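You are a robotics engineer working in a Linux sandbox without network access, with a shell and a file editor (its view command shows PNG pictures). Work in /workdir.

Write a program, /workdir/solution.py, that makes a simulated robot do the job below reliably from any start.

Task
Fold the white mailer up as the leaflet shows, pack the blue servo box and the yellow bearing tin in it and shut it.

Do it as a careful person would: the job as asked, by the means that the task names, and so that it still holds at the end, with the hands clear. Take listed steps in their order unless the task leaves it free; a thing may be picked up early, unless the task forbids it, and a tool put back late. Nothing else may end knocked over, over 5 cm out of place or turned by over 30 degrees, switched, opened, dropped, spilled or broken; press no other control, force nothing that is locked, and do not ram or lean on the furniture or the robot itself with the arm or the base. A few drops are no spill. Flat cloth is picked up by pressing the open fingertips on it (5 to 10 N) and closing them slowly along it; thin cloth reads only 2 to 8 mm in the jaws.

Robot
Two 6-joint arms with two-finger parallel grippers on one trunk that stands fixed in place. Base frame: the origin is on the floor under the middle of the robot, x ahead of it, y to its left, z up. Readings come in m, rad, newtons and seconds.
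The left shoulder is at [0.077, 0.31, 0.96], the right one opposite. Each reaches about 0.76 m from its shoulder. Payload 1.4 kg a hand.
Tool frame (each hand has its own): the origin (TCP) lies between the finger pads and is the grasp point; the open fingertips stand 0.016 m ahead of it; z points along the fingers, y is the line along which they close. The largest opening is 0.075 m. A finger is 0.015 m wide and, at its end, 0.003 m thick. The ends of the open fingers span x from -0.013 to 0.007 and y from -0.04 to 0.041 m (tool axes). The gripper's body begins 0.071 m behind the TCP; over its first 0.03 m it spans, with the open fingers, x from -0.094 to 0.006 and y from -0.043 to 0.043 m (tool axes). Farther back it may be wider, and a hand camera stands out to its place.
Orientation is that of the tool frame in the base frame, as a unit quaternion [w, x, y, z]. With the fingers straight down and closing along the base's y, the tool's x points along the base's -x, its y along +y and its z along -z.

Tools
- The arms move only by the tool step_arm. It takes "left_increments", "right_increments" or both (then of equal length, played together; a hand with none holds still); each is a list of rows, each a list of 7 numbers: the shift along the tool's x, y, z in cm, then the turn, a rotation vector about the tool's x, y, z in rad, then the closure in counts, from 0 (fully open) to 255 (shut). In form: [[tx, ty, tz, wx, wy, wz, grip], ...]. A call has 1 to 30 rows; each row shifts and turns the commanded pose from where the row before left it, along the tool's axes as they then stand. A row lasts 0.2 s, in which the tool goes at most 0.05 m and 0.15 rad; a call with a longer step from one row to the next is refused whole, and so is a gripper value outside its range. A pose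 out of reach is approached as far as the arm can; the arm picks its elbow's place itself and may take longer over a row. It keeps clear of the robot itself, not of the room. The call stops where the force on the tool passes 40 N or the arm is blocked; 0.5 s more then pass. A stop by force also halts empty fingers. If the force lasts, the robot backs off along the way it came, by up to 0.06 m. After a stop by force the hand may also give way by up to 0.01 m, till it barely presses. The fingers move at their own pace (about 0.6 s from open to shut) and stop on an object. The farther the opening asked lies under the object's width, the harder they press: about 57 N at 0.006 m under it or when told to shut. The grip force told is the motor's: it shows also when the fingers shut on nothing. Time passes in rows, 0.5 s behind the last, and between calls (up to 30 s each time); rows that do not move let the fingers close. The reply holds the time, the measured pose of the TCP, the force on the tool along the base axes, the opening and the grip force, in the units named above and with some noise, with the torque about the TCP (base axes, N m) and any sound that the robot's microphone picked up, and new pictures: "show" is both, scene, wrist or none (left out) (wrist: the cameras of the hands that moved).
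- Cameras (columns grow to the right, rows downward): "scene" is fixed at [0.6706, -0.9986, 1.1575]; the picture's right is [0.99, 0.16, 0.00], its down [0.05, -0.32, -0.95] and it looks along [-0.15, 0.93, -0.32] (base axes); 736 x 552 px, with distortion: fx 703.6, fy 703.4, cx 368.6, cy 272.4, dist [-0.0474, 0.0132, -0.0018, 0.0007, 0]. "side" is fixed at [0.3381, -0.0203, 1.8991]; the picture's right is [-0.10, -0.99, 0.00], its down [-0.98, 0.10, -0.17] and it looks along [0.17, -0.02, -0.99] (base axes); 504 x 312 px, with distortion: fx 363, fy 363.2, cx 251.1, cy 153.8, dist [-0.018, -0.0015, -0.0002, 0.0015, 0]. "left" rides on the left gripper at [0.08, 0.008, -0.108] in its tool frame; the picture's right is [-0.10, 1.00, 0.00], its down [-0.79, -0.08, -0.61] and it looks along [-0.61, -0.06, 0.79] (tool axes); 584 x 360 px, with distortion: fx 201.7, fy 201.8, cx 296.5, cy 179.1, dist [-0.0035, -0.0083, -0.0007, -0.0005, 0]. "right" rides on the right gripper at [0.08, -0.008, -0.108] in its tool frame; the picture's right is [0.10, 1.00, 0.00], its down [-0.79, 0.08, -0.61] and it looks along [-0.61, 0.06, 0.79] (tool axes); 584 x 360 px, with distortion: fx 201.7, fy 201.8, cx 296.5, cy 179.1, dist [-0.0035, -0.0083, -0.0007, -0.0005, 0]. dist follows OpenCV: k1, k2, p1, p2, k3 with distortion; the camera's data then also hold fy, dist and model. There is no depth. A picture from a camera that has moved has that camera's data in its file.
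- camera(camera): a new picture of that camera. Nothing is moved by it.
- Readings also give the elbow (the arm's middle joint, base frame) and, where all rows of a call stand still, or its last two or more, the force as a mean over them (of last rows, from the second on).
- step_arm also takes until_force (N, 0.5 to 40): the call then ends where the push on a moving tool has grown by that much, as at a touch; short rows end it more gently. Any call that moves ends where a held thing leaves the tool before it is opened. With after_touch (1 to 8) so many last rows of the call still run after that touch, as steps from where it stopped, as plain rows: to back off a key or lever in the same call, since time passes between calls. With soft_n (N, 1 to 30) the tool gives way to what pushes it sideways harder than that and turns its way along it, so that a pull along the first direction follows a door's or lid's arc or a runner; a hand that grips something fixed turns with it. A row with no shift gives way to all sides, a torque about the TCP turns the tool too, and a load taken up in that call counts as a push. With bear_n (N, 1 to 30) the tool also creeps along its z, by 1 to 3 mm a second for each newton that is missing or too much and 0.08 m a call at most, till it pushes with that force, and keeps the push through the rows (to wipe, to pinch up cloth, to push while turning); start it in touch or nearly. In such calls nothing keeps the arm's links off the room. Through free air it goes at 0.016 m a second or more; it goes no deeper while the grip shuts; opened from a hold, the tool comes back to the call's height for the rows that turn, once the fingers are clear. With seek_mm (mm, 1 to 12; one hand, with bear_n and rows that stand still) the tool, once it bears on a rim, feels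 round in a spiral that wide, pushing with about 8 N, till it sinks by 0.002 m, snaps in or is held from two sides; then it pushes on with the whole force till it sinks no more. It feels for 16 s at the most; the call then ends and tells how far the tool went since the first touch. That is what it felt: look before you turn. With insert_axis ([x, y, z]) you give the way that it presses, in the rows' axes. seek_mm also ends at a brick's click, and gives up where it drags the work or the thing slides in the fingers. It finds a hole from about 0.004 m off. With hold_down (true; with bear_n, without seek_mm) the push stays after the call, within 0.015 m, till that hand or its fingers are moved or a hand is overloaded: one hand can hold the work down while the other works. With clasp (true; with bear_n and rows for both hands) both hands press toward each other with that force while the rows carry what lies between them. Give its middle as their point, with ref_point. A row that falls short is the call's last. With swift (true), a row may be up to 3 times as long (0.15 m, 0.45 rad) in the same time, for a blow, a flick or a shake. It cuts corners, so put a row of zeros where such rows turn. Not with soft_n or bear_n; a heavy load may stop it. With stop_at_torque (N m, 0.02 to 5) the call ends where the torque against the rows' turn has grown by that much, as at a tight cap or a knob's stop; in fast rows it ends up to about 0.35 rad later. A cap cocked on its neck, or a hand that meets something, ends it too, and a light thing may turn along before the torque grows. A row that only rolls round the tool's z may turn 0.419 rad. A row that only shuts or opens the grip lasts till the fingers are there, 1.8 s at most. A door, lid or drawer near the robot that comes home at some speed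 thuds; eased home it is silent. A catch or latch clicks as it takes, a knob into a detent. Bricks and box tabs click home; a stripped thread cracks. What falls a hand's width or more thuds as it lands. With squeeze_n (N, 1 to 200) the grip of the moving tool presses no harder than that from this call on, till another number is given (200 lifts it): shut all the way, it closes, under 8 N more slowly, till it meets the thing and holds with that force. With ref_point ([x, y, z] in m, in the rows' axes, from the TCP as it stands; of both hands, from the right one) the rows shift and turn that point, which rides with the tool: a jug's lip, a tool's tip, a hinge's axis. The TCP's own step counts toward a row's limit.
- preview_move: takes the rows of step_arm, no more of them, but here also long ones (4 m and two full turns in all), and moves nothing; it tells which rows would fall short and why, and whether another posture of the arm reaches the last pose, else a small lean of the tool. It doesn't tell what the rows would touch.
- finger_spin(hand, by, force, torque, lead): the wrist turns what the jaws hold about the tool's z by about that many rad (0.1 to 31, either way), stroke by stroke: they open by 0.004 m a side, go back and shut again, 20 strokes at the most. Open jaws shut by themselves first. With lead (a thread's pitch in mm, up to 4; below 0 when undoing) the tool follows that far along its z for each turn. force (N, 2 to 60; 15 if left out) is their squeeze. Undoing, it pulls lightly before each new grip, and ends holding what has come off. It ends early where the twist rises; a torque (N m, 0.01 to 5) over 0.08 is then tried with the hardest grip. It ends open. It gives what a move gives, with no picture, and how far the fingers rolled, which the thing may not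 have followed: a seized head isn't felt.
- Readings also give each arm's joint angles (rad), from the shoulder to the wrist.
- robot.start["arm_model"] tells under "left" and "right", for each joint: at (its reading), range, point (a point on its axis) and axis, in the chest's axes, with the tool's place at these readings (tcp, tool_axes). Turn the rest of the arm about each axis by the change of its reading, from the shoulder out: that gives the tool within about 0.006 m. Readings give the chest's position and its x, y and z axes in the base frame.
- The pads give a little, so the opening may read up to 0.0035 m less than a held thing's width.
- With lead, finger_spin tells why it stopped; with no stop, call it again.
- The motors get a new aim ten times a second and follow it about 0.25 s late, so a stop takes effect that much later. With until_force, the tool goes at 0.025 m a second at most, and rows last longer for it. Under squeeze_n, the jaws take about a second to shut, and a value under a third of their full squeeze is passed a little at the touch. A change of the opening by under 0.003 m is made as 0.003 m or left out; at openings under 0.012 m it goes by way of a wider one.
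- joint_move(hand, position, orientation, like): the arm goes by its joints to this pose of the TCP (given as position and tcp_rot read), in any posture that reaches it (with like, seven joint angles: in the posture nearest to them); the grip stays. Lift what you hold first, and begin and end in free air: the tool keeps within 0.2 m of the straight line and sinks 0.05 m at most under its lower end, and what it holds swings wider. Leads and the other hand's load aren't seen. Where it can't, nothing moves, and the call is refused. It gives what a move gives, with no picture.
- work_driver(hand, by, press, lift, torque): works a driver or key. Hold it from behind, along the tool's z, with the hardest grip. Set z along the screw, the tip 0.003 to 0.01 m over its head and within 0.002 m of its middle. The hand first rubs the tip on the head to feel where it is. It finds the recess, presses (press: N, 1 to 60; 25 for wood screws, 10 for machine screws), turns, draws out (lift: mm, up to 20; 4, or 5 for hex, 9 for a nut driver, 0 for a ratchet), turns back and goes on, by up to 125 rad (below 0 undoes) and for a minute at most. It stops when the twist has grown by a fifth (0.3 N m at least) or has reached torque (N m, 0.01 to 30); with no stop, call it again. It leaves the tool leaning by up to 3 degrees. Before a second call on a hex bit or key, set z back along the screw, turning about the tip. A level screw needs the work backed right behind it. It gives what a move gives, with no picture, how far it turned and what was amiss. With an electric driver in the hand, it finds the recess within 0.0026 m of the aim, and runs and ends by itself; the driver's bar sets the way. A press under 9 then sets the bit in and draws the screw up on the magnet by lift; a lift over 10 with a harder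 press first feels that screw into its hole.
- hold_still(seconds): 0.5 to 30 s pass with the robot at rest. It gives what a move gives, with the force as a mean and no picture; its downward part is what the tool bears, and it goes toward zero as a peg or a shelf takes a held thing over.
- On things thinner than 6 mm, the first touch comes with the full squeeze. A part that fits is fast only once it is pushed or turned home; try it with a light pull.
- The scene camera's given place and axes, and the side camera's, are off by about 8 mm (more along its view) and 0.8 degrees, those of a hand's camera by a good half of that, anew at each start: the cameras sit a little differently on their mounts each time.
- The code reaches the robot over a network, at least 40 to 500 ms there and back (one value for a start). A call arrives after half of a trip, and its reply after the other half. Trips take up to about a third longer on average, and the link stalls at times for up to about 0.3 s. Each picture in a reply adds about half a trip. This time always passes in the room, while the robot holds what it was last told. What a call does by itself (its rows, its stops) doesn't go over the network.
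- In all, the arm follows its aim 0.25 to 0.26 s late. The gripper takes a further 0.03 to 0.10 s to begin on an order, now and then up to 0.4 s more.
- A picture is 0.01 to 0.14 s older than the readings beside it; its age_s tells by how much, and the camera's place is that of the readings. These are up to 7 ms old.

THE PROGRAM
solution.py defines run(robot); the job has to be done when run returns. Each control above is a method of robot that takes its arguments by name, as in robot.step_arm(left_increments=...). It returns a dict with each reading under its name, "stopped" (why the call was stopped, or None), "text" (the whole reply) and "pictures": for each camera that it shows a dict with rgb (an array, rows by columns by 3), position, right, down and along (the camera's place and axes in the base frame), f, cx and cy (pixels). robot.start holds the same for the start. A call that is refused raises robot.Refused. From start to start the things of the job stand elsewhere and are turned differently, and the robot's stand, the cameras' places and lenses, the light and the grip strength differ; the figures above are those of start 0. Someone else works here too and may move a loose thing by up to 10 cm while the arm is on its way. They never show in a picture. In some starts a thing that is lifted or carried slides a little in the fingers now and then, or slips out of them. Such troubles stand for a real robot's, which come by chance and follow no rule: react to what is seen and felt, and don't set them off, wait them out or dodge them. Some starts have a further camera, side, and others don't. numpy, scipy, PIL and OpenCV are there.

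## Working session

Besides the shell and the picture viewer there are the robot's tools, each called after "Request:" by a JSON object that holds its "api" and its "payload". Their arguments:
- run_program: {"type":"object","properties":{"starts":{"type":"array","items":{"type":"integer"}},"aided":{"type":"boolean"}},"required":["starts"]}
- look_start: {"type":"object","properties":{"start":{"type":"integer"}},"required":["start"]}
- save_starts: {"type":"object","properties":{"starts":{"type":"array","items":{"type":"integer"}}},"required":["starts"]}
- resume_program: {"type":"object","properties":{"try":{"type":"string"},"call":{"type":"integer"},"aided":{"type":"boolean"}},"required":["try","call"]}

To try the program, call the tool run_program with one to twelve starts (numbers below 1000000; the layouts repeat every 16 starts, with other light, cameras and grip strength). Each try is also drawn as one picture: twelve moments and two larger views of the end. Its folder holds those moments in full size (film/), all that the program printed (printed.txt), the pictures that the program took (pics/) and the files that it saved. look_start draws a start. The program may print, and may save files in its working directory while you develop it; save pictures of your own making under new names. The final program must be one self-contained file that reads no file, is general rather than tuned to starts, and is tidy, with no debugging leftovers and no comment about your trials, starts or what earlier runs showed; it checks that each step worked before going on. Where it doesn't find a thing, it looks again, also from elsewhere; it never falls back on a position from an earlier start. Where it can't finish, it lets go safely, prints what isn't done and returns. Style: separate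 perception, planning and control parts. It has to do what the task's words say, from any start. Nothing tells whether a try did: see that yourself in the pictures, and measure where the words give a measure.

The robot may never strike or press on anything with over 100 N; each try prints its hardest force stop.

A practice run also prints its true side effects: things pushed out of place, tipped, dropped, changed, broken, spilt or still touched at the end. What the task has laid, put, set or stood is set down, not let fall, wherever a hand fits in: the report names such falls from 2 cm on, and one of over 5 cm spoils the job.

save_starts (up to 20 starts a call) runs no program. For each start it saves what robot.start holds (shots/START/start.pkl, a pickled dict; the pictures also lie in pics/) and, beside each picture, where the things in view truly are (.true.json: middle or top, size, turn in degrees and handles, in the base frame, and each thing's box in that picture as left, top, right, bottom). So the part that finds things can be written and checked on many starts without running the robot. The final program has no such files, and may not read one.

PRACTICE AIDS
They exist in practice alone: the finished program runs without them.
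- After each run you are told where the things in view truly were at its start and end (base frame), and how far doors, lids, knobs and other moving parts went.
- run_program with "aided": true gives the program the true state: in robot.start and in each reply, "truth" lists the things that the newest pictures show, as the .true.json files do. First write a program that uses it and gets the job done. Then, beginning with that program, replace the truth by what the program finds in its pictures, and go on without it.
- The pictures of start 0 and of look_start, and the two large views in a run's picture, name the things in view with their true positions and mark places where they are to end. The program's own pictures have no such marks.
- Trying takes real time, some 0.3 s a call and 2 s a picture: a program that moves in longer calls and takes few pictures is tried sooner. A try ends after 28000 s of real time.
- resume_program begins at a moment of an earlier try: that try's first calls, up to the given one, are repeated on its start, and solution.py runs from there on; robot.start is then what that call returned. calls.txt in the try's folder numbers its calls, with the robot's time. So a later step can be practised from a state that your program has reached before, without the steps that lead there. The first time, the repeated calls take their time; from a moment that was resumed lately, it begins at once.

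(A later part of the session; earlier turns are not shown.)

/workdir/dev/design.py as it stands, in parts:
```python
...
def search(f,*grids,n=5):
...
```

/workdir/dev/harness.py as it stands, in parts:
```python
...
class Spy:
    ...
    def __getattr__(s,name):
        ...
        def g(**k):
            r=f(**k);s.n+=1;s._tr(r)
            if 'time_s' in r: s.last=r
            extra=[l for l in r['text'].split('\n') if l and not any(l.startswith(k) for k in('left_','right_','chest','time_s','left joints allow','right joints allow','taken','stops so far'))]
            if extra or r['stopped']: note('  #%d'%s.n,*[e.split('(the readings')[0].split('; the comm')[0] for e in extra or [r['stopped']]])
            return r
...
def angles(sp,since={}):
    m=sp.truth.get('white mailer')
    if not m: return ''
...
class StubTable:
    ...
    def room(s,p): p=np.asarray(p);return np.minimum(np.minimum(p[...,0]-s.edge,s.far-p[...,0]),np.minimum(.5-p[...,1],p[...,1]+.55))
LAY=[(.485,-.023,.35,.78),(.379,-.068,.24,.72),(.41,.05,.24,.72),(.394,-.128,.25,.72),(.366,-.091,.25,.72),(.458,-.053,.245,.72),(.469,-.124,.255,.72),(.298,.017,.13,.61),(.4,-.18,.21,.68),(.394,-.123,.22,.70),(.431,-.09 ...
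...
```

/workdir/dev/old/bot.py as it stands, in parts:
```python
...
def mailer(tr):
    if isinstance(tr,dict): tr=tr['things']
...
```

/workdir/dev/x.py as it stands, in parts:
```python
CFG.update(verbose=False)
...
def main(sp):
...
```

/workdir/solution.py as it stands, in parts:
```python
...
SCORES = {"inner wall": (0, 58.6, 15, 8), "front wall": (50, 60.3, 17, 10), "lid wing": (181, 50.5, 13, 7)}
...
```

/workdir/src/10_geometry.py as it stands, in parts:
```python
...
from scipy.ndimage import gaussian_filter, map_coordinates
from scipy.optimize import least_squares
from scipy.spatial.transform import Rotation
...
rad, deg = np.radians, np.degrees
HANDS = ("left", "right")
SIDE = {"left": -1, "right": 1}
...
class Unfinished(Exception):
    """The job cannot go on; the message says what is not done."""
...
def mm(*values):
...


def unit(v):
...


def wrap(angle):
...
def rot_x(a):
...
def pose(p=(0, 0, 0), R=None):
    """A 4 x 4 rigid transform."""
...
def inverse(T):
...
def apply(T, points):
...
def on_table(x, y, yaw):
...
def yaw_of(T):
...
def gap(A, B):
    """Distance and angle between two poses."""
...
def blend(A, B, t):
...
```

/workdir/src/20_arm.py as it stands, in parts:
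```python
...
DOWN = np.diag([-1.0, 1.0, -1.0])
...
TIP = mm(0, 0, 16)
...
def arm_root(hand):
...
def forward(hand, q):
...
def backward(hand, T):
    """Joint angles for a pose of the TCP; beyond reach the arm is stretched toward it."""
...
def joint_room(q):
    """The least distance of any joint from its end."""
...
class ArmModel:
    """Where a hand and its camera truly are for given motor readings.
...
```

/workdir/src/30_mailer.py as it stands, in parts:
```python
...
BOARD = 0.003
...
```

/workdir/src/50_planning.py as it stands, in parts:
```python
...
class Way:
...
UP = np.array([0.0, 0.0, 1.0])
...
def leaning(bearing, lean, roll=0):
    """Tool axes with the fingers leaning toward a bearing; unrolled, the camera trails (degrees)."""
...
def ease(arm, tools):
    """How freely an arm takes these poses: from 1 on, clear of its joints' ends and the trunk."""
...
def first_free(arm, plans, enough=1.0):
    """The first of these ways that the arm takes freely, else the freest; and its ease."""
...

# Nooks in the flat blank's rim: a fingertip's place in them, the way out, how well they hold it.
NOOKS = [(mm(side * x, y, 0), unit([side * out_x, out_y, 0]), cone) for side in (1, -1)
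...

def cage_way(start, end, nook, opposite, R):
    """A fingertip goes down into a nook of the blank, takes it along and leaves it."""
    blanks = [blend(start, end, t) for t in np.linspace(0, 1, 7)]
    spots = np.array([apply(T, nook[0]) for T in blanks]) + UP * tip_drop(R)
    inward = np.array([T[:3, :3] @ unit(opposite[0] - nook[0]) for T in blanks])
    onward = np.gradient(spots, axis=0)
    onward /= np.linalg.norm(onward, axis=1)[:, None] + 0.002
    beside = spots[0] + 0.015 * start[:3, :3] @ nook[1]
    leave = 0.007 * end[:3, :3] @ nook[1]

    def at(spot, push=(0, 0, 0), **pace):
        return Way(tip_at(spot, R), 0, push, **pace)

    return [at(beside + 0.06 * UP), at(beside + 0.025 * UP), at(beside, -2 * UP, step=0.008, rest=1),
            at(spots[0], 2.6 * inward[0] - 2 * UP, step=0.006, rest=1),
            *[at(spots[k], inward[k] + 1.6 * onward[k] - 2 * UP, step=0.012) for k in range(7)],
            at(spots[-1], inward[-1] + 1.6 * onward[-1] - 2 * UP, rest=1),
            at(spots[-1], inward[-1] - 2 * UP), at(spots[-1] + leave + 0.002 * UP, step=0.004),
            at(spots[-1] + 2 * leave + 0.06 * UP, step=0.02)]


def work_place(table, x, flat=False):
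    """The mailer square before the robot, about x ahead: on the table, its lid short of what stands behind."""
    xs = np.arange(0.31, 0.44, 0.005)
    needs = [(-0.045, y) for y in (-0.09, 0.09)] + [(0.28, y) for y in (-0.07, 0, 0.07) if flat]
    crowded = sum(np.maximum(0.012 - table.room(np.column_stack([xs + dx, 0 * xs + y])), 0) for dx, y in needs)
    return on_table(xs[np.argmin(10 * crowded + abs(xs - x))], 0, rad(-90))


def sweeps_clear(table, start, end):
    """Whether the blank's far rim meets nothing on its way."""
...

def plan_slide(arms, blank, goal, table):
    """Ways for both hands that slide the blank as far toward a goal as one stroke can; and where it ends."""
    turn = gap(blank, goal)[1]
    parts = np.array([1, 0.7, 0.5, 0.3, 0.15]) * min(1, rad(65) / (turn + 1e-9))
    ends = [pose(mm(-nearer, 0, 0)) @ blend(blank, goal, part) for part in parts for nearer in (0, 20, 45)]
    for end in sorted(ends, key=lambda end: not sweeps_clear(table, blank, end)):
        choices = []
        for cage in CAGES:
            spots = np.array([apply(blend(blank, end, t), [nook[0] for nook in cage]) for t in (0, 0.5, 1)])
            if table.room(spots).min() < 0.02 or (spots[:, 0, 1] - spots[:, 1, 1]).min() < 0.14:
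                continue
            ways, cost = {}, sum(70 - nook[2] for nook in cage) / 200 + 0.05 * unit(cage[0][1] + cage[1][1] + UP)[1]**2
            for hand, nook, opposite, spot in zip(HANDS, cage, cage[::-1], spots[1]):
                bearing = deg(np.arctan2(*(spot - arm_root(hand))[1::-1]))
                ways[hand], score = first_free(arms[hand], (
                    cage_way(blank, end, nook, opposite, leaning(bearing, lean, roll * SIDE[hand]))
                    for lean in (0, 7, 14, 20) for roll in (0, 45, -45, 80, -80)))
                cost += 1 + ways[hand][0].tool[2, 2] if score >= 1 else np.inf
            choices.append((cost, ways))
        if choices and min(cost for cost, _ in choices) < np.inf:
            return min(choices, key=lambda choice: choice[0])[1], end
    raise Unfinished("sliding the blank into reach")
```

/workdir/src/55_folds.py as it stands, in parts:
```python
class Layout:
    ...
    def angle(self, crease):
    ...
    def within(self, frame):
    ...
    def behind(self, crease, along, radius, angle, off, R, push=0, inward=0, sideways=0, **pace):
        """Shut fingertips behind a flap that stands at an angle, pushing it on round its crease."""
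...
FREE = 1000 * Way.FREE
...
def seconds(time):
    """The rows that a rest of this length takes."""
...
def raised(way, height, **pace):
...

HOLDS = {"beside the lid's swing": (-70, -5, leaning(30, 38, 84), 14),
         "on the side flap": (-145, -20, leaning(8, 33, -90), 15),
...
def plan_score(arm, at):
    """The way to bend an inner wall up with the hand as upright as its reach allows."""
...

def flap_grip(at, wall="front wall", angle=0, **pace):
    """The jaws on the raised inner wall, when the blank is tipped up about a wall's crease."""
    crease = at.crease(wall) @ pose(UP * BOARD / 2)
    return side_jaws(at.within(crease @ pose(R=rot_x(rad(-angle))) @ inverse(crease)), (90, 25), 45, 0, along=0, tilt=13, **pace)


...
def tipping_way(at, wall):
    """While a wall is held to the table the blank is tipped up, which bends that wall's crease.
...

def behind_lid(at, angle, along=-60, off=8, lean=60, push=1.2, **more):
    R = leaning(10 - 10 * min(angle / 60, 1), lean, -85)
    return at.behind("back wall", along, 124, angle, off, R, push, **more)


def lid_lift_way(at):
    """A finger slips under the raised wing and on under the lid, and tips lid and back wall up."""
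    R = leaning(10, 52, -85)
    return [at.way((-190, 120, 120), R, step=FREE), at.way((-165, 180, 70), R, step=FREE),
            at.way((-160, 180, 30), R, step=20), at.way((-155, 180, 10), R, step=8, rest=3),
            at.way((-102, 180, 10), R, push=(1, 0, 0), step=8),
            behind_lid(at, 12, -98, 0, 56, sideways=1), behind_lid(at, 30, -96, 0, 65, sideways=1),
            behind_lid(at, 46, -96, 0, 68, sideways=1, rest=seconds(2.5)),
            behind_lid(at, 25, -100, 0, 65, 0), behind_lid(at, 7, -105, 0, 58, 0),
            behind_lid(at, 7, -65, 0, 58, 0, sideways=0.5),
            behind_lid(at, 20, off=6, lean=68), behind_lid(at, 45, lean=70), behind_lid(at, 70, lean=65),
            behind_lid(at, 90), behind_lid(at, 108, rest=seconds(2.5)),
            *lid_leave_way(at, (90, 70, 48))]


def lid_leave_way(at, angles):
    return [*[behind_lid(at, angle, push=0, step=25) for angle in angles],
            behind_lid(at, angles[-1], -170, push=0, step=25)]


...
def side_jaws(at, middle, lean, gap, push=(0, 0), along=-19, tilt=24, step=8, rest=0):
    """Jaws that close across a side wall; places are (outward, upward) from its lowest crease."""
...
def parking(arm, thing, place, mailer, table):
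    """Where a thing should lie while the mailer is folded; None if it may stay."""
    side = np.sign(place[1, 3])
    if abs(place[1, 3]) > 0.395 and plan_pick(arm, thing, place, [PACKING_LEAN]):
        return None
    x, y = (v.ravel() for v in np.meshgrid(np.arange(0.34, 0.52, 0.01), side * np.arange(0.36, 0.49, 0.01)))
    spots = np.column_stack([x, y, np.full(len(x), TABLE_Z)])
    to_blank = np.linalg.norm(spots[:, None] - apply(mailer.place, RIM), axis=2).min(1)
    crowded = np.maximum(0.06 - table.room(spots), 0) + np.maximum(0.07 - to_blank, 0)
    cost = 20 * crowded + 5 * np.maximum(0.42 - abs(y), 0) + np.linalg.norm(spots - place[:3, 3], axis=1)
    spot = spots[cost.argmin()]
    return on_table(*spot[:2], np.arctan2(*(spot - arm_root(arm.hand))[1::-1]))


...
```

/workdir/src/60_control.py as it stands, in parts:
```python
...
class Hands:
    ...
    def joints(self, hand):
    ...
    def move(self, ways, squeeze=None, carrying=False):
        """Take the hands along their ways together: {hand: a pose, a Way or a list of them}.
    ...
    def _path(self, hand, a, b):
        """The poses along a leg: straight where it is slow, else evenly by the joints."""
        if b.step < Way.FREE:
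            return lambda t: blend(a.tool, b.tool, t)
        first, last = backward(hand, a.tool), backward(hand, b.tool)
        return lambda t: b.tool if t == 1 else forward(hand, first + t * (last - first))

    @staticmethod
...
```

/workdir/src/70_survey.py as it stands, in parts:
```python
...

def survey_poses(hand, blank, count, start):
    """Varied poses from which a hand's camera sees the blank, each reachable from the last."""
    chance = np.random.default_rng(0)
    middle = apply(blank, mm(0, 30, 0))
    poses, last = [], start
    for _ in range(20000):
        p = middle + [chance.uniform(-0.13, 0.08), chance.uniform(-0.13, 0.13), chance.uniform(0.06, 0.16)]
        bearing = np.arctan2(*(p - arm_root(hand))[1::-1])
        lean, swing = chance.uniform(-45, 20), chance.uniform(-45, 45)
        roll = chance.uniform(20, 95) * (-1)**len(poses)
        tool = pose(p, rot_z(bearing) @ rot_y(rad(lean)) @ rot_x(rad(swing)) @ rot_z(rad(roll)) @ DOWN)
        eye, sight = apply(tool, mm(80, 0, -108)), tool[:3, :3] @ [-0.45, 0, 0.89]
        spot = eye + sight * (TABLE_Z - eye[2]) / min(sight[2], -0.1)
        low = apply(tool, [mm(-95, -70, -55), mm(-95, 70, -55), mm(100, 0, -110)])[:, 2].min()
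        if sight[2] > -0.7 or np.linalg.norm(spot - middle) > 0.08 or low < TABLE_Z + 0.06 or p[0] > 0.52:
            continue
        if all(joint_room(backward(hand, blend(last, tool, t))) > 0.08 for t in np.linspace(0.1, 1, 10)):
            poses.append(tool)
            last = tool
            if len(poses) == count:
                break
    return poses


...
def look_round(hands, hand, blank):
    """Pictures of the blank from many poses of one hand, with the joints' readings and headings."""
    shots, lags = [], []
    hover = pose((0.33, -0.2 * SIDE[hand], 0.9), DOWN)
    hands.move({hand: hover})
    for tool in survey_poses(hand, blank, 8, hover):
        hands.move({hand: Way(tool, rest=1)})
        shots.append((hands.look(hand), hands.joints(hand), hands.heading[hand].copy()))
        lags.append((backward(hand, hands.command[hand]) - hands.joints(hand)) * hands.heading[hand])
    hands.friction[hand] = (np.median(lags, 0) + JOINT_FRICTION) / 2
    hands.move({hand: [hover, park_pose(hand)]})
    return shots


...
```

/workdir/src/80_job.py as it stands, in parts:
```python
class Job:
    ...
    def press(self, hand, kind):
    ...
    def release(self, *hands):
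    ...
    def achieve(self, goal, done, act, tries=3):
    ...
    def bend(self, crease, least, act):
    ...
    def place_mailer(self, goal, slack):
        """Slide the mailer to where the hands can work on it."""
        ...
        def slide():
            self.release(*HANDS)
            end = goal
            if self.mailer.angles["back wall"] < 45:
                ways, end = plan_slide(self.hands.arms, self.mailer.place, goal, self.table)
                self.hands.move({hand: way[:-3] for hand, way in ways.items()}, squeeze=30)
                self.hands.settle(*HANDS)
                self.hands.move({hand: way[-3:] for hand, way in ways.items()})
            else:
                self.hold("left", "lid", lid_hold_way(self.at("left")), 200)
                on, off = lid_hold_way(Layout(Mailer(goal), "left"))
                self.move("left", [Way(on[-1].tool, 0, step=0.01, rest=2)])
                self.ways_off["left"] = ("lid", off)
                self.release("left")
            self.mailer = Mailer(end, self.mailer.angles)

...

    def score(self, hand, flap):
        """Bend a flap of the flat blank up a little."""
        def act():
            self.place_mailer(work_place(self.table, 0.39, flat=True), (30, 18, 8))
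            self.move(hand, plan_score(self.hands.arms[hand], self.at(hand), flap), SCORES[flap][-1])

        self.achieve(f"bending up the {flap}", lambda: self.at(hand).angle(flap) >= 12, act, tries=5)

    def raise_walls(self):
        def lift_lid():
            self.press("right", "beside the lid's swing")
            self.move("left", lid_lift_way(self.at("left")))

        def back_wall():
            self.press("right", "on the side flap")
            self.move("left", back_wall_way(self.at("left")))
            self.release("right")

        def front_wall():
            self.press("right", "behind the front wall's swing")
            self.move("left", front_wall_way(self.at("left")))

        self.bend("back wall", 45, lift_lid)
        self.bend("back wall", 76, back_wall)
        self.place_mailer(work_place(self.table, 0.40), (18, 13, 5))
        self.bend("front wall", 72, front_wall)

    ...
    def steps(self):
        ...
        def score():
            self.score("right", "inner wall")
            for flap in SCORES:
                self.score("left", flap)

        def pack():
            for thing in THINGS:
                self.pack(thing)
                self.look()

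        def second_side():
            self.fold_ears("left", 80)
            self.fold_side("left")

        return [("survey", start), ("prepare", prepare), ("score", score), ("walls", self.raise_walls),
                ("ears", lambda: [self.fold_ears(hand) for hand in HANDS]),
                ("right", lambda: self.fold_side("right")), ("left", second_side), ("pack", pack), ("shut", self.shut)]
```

```bash
cd /workdir; python3 - <<'E'
s=open('src/50_planning.py').read()
a=s.index("# Nooks in the flat blank's rim");b=s.index('def cage_way')
s=s[:a]+'''# Nooks in the flat blank's rim: a fingertip's place in them, the way out, and the bearings in
# which it can push on the two edges.
NOOKS = [(mm(side * x, y, 0), unit([side * out_x, out_y, 0]), [90 + side * (bearing - 90) for bearing in pushes])
         for side in (1, -1)
         for x, y, out_x, out_y, pushes in ((154, 63, 1, 1, (180, 270)), (154, -63, 1, -1, (180, 90)),
                                            (110, 121, 1, 0.3, (127, 265)), (90, 227, 1, 0.8, (180, 251)))]
NOOKS.append((mm(0, -116, 0), unit([0, -1, 0]), (45, 135)))
CAGES = [(a, b) for a in NOOKS for b in NOOKS
         if a is not b and min(unit(a[0] - b[0]) @ a[1], unit(b[0] - a[0]) @ b[1]) > 0.45]
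BLANK_MIDDLE, BLANK_RADIUS = mm(0, 56, 0), 0.13


def cage_effort(cage, start, end):
    """How hard two fingertips in these nooks must push to slide the blank, as a multiple of its friction."""
    pushes = []
    for spot, _, bearings in cage:
        for bearing in rad(np.add.outer(bearings, (-10, 10)).ravel()):
            push = np.array([np.cos(bearing), np.sin(bearing), 0])
            pushes.append([*push[:2], np.cross(spot - BLANK_MIDDLE, push)[2] / BLANK_RADIUS])
    efforts = []
    for t in (0, 0.45, 0.9):
        step = inverse(blend(start, end, t)) @ blend(start, end, t + 0.1)
        drag = unit([*(apply(step, BLANK_MIDDLE) - BLANK_MIDDLE)[:2], BLANK_RADIUS * yaw_of(step)])
        best = linprog(np.ones(len(pushes)), A_eq=np.transpose(pushes), b_eq=drag)
        efforts.append(best.fun if best.success else np.inf)
    return max(efforts)


'''+s[b:]
a=s.index("def plan_slide")
s=s[:a]+'''def plan_stroke(arms, blank, end, table):
    """Ways for both hands that slide the blank to a place in one stroke, or None."""
    choices = []
    for cage in CAGES:
        spots = np.array([apply(blend(blank, end, t), [nook[0] for nook in cage]) for t in (0, 0.5, 1)])
        across = spots[:, 0] - spots[:, 1]
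        reach = max(np.linalg.norm(spots[:, k] - arm_root(hand), axis=1).max() for k, hand in enumerate(HANDS))
        if table.room(spots).min() < 0.02 or (across[:, 1] + 0.25 * abs(across[:, 0])).min() < 0.16 or reach > 0.64:
            continue
        ways, cost = {}, cage_effort(cage, blank, end)
        for hand, nook, opposite, spot in zip(HANDS, cage, cage[::-1], spots[1]):
            if cost < 3.5:
                bearing = deg(np.arctan2(*(spot - arm_root(hand))[1::-1]))
                ways[hand], score = first_free(arms[hand], (
                    cage_way(blank, end, nook, opposite, leaning(bearing, lean, roll * SIDE[hand]))
                    for lean in (0, 7, 14, 20) for roll in (0, 45, -45, 80, -80)), 1.5)
                cost += 10 * (1 + ways[hand][0].tool[2, 2]) if score >= 1 else np.inf
        if cost < 3.5:
            choices.append((cost, ways))
    return min(choices, key=lambda choice: choice[0])[1] if choices else None


def plan_slide(arms, blank, goal, table):
    """Ways for both hands that slide the blank as far toward a goal as one stroke can; and where it ends."""
    def remoteness(place):
        distance, turn = gap(place, goal)
        return distance + 0.3 * turn

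    turn = np.clip(wrap(yaw_of(goal) - yaw_of(blank)), -rad(65), rad(65))
    ends = [on_table(*(blank[:2, 3] + shift * (goal[:2, 3] - blank[:2, 3]) + mm(ahead, 0)), yaw_of(blank) + part * turn)
            for part in (1, 0.7, 0.45, 0.25, 0) for shift in (1, 0.5, 0) for ahead in (0, -20, -45, 30)]
    ends = [end for end in ends if remoteness(end) < 0.85 * remoteness(blank) and table.room(apply(end, BLANK_MIDDLE)) > 0.06]
    for end in sorted(ends, key=lambda end: remoteness(end) + (not sweeps_clear(table, blank, end))):
        if ways := plan_stroke(arms, blank, end, table):
            return ways, end
    raise Unfinished("sliding the blank into reach")
'''
open('src/50_planning.py','w').write(s)
s=open('src/10_geometry.py').read()
s=s.replace("import least_squares","import least_squares, linprog");open('src/10_geometry.py','w').write(s)

s=open('src/55_folds.py').read()
a=s.index("def flap_grip(");b=s.index('def behind_lid')
s=s[:a]+'''def tipping_way(at, wall, tilt):
    """While a wall is held to the table the blank is tipped up by an inner wall, which bends that wall's crease.

    Returns the way to the grip, the way up and half back, and the way off for when the wall is let go.
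    """
    crease = at.crease(wall) @ pose(UP * BOARD / 2)

    def jaws(middle, lean, gap, angle=0, **pace):
        tipped = at.within(crease @ pose(R=rot_x(rad(-angle))) @ inverse(crease))
        return side_jaws(tipped, middle, lean, gap, along=34 if wall == "front wall" else -20, tilt=tilt, **pace)

    def grip(angle, rest=0):
        return jaws((90, 25), 45, 0, angle, step=15, rest=rest)

    return ([jaws((145, 75), 50, 34, step=FREE), jaws((142, 38), 55, 34, step=20), jaws((140, 23), 55, 34, rest=1),
             jaws((98, 22), 55, 34, rest=1), jaws((93, 23), 50, 20), grip(0, 5)],
            [grip(17), grip(34), grip(50, seconds(2.5)), grip(37), grip(24)],
            [grip(12), grip(0), jaws((93, 24), 50, 34, rest=2), jaws((140, 45), 52, 34, step=15), jaws((150, 85), 50, 34, step=25)])


def plan_tipping(arm, at, wall):
    """The way to tip the blank that the arm takes most freely."""
    tilts = (0, -6, 6, -12, -18) if wall == "front wall" else (20, 15, 25, 10, 30)
    return max((tipping_way(at, wall, tilt) for tilt in tilts), key=lambda ways: min(ease(arm, ways[1]), 1.3))


'''+s[b:]
a=s.index("def lid_lift_way(");b=s.index('def lid_leave_way')
s=s[:a]+'''def lid_lift_way(at):
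    """A finger slips under the raised lid and tips lid and back wall up."""
    start = max(at.angle("back wall") - 16, 7)
    entry = behind_lid(at, start, -165, 0, 55, 0, step=20, rest=1)
    return [raised(entry, 60), entry, behind_lid(at, start, -112, 0, 58, 0), behind_lid(at, start + 10, -90, 2, 64, 0.6),
            behind_lid(at, start + 22, -70, 6, 68), *[behind_lid(at, angle, lean=lean) for angle, lean in ((50, 70), (70, 65))],
            behind_lid(at, 90), behind_lid(at, 108, rest=seconds(2.5)), *lid_leave_way(at, (90, 70, 48))]


'''+s[b:]
s=s.replace('''HOLDS = {"beside''','''HOLDS = {"front wall": (-55, -92, leaning(0, 14), 14), "back wall": (-55, 90, leaning(15, 14), 14),
         "beside''')
open('src/55_folds.py','w').write(s)

s=open('src/80_job.py').read()
a=s.index("    def score(self");b=s.index('    def raise_walls')
s=s[:a]+'''    def score(self, hand):
        """Bend an inner wall of the flat blank up a little, so that a finger gets under it."""
        def act():
            self.place_mailer(work_place(self.table, 0.39, flat=True), (30, 22, 8))
            self.move(hand, plan_score(self.hands.arms[hand], self.at(hand)), 9)

        self.achieve(f"bending up the {hand} inner wall", lambda: self.at(hand).angle("inner wall") >= 17, act, tries=6)

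    def tip(self, wall):
        """Bend a wall's crease a little, so that a finger gets under the wall."""
        def act():
            grip, up, off = plan_tipping(self.hands.arms["left"], self.at("left"), wall)
            self.press("right", wall)
            self.move("left", grip + up, 30)
            self.release("right")
            self.move("left", off)

        self.bend(wall, 15, act)

'''+s[b:]
s=s.replace('''            self.score("right", "inner wall")
            for flap in SCORES:
                self.score("left", flap)
''','''            self.score("right")
            self.score("left")

        def tip():
            self.tip("front wall")
            self.tip("back wall")
''').replace('("score", score), ','("score", score), ("tip", tip), ')
open('src/80_job.py','w').write(s)

s=open('src/60_control.py').read()
s=s.replace('''        return lambda t: b.tool if t == 1 else forward(hand, first + t * (last - first))
''','''
        def between(t):
            tool, straight = forward(hand, first + t * (last - first)), blend(a.tool, b.tool, t)
            return pose(UP * max(straight[2, 3] - tool[2, 3], 0)) @ tool

        return lambda t: b.tool if t == 1 else between(t)
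''').replace("else evenly by the joints.","else evenly by the joints but no lower.")
open('src/60_control.py','w').write(s)
s=open('src/70_survey.py').read()
s=s.replace("def survey_poses(hand, blank, count, start):","def survey_poses(arm, blank, count, start):").replace("*(p - arm_root(hand))","*(p - arm_root(arm.hand))")
s=s.replace("if all(joint_room(backward(hand, blend(last, tool, t))) > 0.08 for t in np.linspace(0.1, 1, 10)):","if ease(arm, [blend(last, tool, t) for t in np.linspace(1, 0.1, 10)]) > 1:").replace("survey_poses(hand, blank, 8, hover)","survey_poses(hands.arms[hand], blank, 8, hover)")
open('src/70_survey.py','w').write(s)
s=open('src/55_folds.py').read()
s=s.replace("np.arange(0.34, 0.52, 0.01)","np.arange(0.39, 0.52, 0.01)");open('src/55_folds.py','w').write(s)
E
cd dev; cat > slides.py <<'E'
from design import *
import re,time
exec(re.search(r'class StubTable.*?\nLAY=.*?\n',open('harness.py').read(),re.S)[0])
YAW=[-117,-93,-77,23,-116,-25,-41,-63,-121,-55,-58,-91,-139,-121,-108,-76]
arms={h:ArmModel(h,np.eye(4)) for h in HANDS}
for k,(l,yaw) in enumerate(zip(LAY,YAW)):
    T=StubTable(*l[2:]);B=on_table(l[0],l[1],rad(yaw));G=work_place(T,.39,True);out=[];t=time.time()
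    n=[len(survey_poses(arms[h],B,8,pose((0.33, -0.2 * SIDE[h], 0.9), DOWN))) for h in HANDS]
    for i in range(6):
        if gap(B,G)[0]<.002 and gap(B,G)[1]<.01: break
        try: w,E=plan_slide(arms,B,G,T)
        except Unfinished: out.append('STUCK');break
        out.append(f"{E[0,3]:.3f},{E[1,3]:.3f},{deg(yaw_of(E)):.0f}{'' if sweeps_clear(T,B,E) else '!'} "+' '.join(str(np.round(apply(inverse(B)@w[h][3].tool,TIP)[:2]*1000).astype(int))+str(round(deg(np.arccos(-w[h][3].tool[2,2])))) for h in HANDS));B=E
    print(k,n,yaw,round(time.time()-t,1),' | '.join(out))
E
python3 slides.py
```

```text
0 [8, 8] -117 0.2 0.410,0.000,-90 [-154   63]20 [154  63]0
1 [8, 8] -93 0.4 0.390,0.000,-90 [-154  -63]0 [154  63]0
2 [8, 8] -77 0.4 0.390,0.000,-90 [-154   63]0 [154  63]0
3 [8, 8] 23 0.8 0.370,0.000,-23 [110 121]7 [   0 -116]0 | 0.390,0.000,-88 [-110  121]0 [154  63]14 | 0.390,0.000,-90 [-110  121]0 [154  63]0
4 [8, 8] -116 0.2 0.390,0.000,-90 [-154  -63]0 [154  63]0
5 [8, 8] -25 0.2 0.390,0.000,-90 [-90 227]20 [154 -63]7
6 [8, 8] -41 0.2 0.390,0.000,-90 [-110  121]0 [154 -63]0
7 [8, 8] -63 0.5 0.315,0.000,-90 [-90 227]7 [154 -63]0
8 [8, 8] -121 0.4 0.385,0.000,-90 [   0 -116]0 [ 90 227]20
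9 [8, 8] -55 0.4 0.390,0.000,-90 [-154  -63]0 [154 -63]0
10 [8, 8] -58 0.2 0.390,0.000,-90 [-110  121]0 [154 -63]0
11 [8, 8] -91 0.4 0.390,0.000,-90 [-154   63]14 [154  63]0
12 [8, 8] -139 0.2 0.390,0.000,-90 [-154   63]14 [110 121]0
13 [8, 8] -121 0.3 0.365,0.000,-90 [-154  -63]0 [ 90 227]14
14 [8, 8] -108 0.4 0.390,0.000,-90 [-154   63]7 [154  63]0
15 [8, 8] -76 0.3 0.365,0.000,-90 [-154   63]0 [154 -63]0
```

```bash
cd /workdir; python3 - <<'E'
s=open('src/50_planning.py').read()
s=s.replace('''def work_place(table, x, flat=False):
    """The mailer square before the robot, about x ahead: on the table, its lid short of what stands behind."""
    xs = np.arange(0.31, 0.44, 0.005)
    needs = [(-0.045, y) for y in (-0.09, 0.09)] + [(0.28, y) for y in (-0.07, 0, 0.07) if flat]''','''def work_place(table, x, before=0.045, behind=0.06):
    """The mailer square before the robot, about x ahead, with so much free table before and behind its middle."""
    xs = np.arange(0.31, 0.47, 0.005)
    needs = [(dx, y) for dx in (-before, behind) for y in (-0.07, 0, 0.07)]''')
s=s.replace("def plan_stroke(arms, blank, end, table):","def plan_stroke(arms, blank, end, table, cages):").replace("    for cage in CAGES:\n        spots","    for cage in cages:\n        spots")
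s=s.replace("def plan_slide(arms, blank, goal, table):","def plan_slide(arms, mailer, goal, table):").replace("plan_stroke(arms, blank, end, table):\n            return","plan_stroke(arms, blank, end, table, cages):\n            return")
s=s.replace("    turn = np.clip(wrap(yaw_of(goal)","""    blank = mailer.place
    cages = [cage for cage in CAGES if mailer.angles["front wall"] < 8 or min(nook[0][1] for nook in cage) > 0]
    turn = np.clip(wrap(yaw_of(goal)""")
open('src/50_planning.py','w').write(s)
s=open('src/80_job.py').read()
s=s.replace("plan_slide(self.hands.arms, self.mailer.place, goal","plan_slide(self.hands.arms, self.mailer, goal")
s=s.replace("work_place(self.table, 0.39, flat=True)","work_place(self.table, 0.39, 0.085, 0.28)")
s=s.replace('''            self.tip("back wall")''','''            self.place_mailer(work_place(self.table, 0.39, behind=0.28), (20, 20, 6))
            self.tip("back wall")''')
open('src/80_job.py','w').write(s)
s=open('src/55_folds.py').read()
s=s.replace("(-55, -92, leaning(0, 14), 14)","(-55, -77, leaning(0, 14), 14)").replace("(-55, 90, leaning(15, 14), 14)","(-55, 80, leaning(15, 14), 14)")
open('src/55_folds.py','w').write(s)
E
sed -i 's/plan_slide(arms,B,G,T)/plan_slide(arms,Mailer(B),G,T)/;s/work_place(T,.39,True)/work_place(T,.39,.085,.28)/' dev/slides.py
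sed -i "s/note('  #%d'%s.n,\*\[e.split('(the readings')\[0\].split('; the comm')\[0\]/note('  #%d'%s.n,*[e.split('(the readings')[0] if 'reach' not in e else e/" dev/harness.py
echo "CFG.update(verbose=True,stop='walls')" > dev/x.py; dev/mk dev/x.py
```

```text
(no output)
```

Request:
{"api": "resume_program", "payload": {"try": "080_start12", "call": 79, "aided": true}}

```text
start 12: the program ran to its end; ended at 498 s after 111 calls; force stops 1, the hardest at 40 N; side effects: parcel is still touched; picture: runs/084_start12/film.png
truly, at the start (base frame, m): white mailer middle [0.427, 0.054, 0.741], turned -139.0 degrees; blue servo box middle [0.4, 0.32, 0.75], turned 137.0 degrees; white mailer inside top [0.43, 0.051, 0.743], turned -139.0 degrees; yellow bearing tin middle [0.501, -0.326, 0.748], turned 18.0 degrees; white mailer right inner wall middle [0.281, -0.073, 0.741], turned to 0.0 degrees (shut 90.0, open 0.0); white mailer front wall middle [0.371, 0.118, 0.741], turned to 0.0 degrees (shut 90.0, open 0.0); white mailer right wall top middle [0.306, -0.052, 0.741], turned to 0.0 degrees (shut 90.0, open 0.0); white mailer right front ear middle [0.281, 0.039, 0.741], turned to -0.0 degrees (shut 90.0, open 0.0); white mailer right outer wall middle [0.331, -0.03, 0.741], turned to -0.0 degrees (shut 90.0, open 0.0); white mailer right back ear middle [0.392, -0.089, 0.741], turned to 0.0 degrees (shut 90.0, open 0.0); white mailer right lid wing middle [0.457, -0.147, 0.741], turned to 0.0 degrees (shut 90.0, open 0.0); white mailer left front ear middle [0.463, 0.196, 0.741], turned to -0.0 degrees (shut 90.0, open 0.0); white mailer back wall middle [0.484, -0.011, 0.741], turned to -0.0 degrees (shut 90.0, open 0.0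); white mailer left outer wall middle [0.524, 0.137, 0.741], turned to -0.0 degrees (shut 90.0, open 0.0); white mailer lid middle [0.539, -0.075, 0.741], turned to -0.0 degrees (shut 90.0, open 0.0); white mailer left wall top middle [0.549, 0.159, 0.741], turned to 0.0 degrees (shut 90.0, open 0.0)
truly, at the end (base frame, m): white mailer middle [0.402, 0.008, 0.741], turned -102.0 degrees; blue servo box middle [0.4, 0.411, 0.75], turned -161.0 degrees; white mailer inside top [0.406, 0.007, 0.743], turned -102.0 degrees; yellow bearing tin middle [0.493, -0.418, 0.748], turned 60.0 degrees; white mailer right outer wall middle [0.375, -0.117, 0.741], turned to 0.0 degrees (shut 90.0, open 0.0); white mailer back wall middle [0.462, -0.005, 0.771], turned to 80.6 degrees (shut 90.0, open 0.0); white mailer right back ear middle [0.44, -0.122, 0.769], turned to -6.2 degrees (shut 90.0, open 0.0); white mailer front wall middle [0.342, 0.02, 0.77], turned to 81.0 degrees (shut 90.0, open 0.0); white mailer right front ear middle [0.315, -0.096, 0.769], turned to -6.7 degrees (shut 90.0, open 0.0); white mailer right wall top middle [0.369, -0.15, 0.742], turned to 0.8 degrees (shut 90.0, open 0.0); white mailer right lid wing middle [0.452, -0.114, 0.855], turned to 0.1 degrees (shut 90.0, open 0.0); white mailer lid middle [0.474, -0.007, 0.854], turned to 1.0 degrees (shut 90.0, open 0.0); white mailer right inner wall middle [0.363, -0.178, 0.754], turned to 24.9 degrees (shut 90.0, open 0.0); white mailer left lid wing middle [0.492, 0.099, 0.856], turned to 12.9 degrees (shut 90.0, open 0.0); white mailer left inner wall middle [0.441, 0.195, 0.753], turned to 22.8 degrees (shut 90.0, open 0.0); white mailer left front ear middle [0.364, 0.138, 0.769], turned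 to -6.7 degrees (shut 90.0, open 0.0)
truly, parts that move: white mailer right inner wall turns from 90 (shut) to 0 (open) degrees: 0 at the start, 0 to 25.1 on the way, 24.9 at the end; white mailer front wall turns from 90 (shut) to 0 (open) degrees: 0 at the start, 0 to 93.5 on the way, 81 at the end; white mailer right wall top turns from 90 (shut) to 0 (open) degrees: 0 at the start, 0 to 11 on the way, 0.8 at the end; white mailer right front ear turns from 90 (shut) to 0 (open) degrees: -0 at the start, -6.7 to 0.1 on the way, -6.7 at the end; white mailer right outer wall turns from 90 (shut) to 0 (open) degrees: -0 at the start, -0.2 to 3.8 on the way, 0 at the end; white mailer right back ear turns from 90 (shut) to 0 (open) degrees: 0 at the start, -19.9 to 0.1 on the way, -6.2 at the end; white mailer right lid wing turns from 90 (shut) to 0 (open) degrees: 0 at the start, 0 to 0.1 on the way, 0.1 at the end; white mailer left front ear turns from 90 (shut) to 0 (open) degrees: -0 at the start, -6.7 to 0.3 on the way, -6.7 at the end
While folding the front wall: stopped in row 4 (right hand): the force on the tool passed its limit at 40 N (the readings are from after the stop); the commanded pose is now the measured one.
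```

```bash
cd /workdir; dev/lg 1 200
```

```text
#### 084_start12
resumed /workdir/runs/080_start12/ck_prepare.pkl 0.0006
 82 act r[188 -1 91] w75/0 RIW=8 @381,-6,-91
LOOK 87 score: RIW=8 @381,-6,-91
 90 act r[190 -5 90] w75/0 RIW=25 @381,-6,-90
LOOK 95 score: RIW=25 @381,-6,-90
 98 act l[-187 -1 90] w75/0 @381,-4,-91
LOOK 103 score: @381,-4,-91
 106 act l[-186 3 91] w75/0 @381,-1,-91
LOOK 111 score: @381,-1,-91
 114 act l[-187 2 90] w75/0 @381,1,-91
LOOK 119 score: @381,1,-91
 122 act l[-191 3 89] w75/0 LIW=24 @381,0,-91
LOOK 127 score: LIW=24 @381,0,-91
== score call 128 t=299
 129 hold r[57 -81 7] w1/0 @381,0,-91
 131 act l[-186 26 61] w2/30 FW=22 LOW=4 LWT=5 LIW=35 ROW=3 @377,1,-90 tilt 22
 132 release r[191 -21 140] w1/0 @376,1,-91 tilt 22
 133 act l[-248 38 83] w34/0 LOW=1 LWT=1 LIW=25 @379,1,-91
LOOK 138 tip: FW=22 @379,1,-91
 139 hold r[55 77 9] w1/0 @379,1,-91
 141 act l[-186 -9 53] w2/31 BW=23 LOW=3 LWT=5 LIW=36 ROW=4 @384,3,-92 tilt 23
 142 release r[193 -28 139] w1/0 ROW=1 @384,3,-92 tilt 23
 143 act l[-245 -20 84] w34/0 LOW=-0 LWT=-0 LIW=23 @381,4,-91 tilt 19
LOOK 148 tip: BW=23 @381,4,-91 tilt 19
== tip call 149 t=365
 151 hold r[72 -7 7] w0/0 BW=19 @378,5,-91
 154 lift_lid l[-184 121 78] w0/23 BW=53 LLW=13 @387,2,-96
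LOOK 158 lift_lid: BW=53 LLW=13 @387,2,-96
 160 hold r[147 -25 6] w0/0 @387,3,-96
 165 back_wall l[-163 116 113] w0/23 BW=84 LBE=-6 RBE=-6 @382,6,-94
 166 release r[193 -26 142] w1/0 @382,6,-94
LOOK 171 back_wall: BW=84 LBE=-6 RBE=-6 @382,6,-94
 172 hold r[38 12 8] w0/0 @383,6,-94
 #174 stopped in row 4 (right hand): the force on the tool passed its limit at 40 N 
 174 front_wall l[-32 -121 25] w0/22 FW=25 @397,8,-100
 175 back_off l[-66 -135 116] w20/0 @401,8,-102
 176 back_off r[49 -44 96] w1/0 @400,7,-102
LOOK 181 back_off: BW=81 @400,7,-102
 182 hold r[47 5 6] w0/0 @401,8,-102
 185 front_wall l[-39 -79 115] w0/0 FW=81 LFE=-7 RFE=-7 @402,8,-102
LOOK 189 front_wall: FW=81 LFE=-7 RFE=-7 @402,8,-102
== walls call 190 t=498
END FW=81 BW=81 LFE=-7 LBE=-6 LLW=13 LIW=23 RFE=-7 RBE=-6 RIW=25 @402,8,-102 calls 190 real 266 from 17:44:57
```

```bash
cd /workdir; wc -l src/*.py dev/*.py; ls runs | tail -20
```

```text
   110 src/10_geometry.py
   135 src/20_arm.py
   121 src/30_mailer.py
   198 src/40_perception.py
   167 src/50_planning.py
   438 src/55_folds.py
   153 src/60_control.py
    95 src/70_survey.py
   280 src/80_job.py
     3 dev/core.py
    72 dev/design.py
    75 dev/dry.py
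   114 dev/harness.py
    14 dev/mont.py
     6 dev/shots.py
    14 dev/slides.py
    15 dev/t.py
     1 dev/x.py
   364 dev/xlib.py
  2375 total
071_start2
072_start2
073_start2
074_start2
075_start2
076_start2
077_start2
078_start1
078_start2
079_start2
080_start0
080_start12
080_start3
080_start5
080_start7
080_start8
081_start5
082_start5
083_start12
084_start12
```

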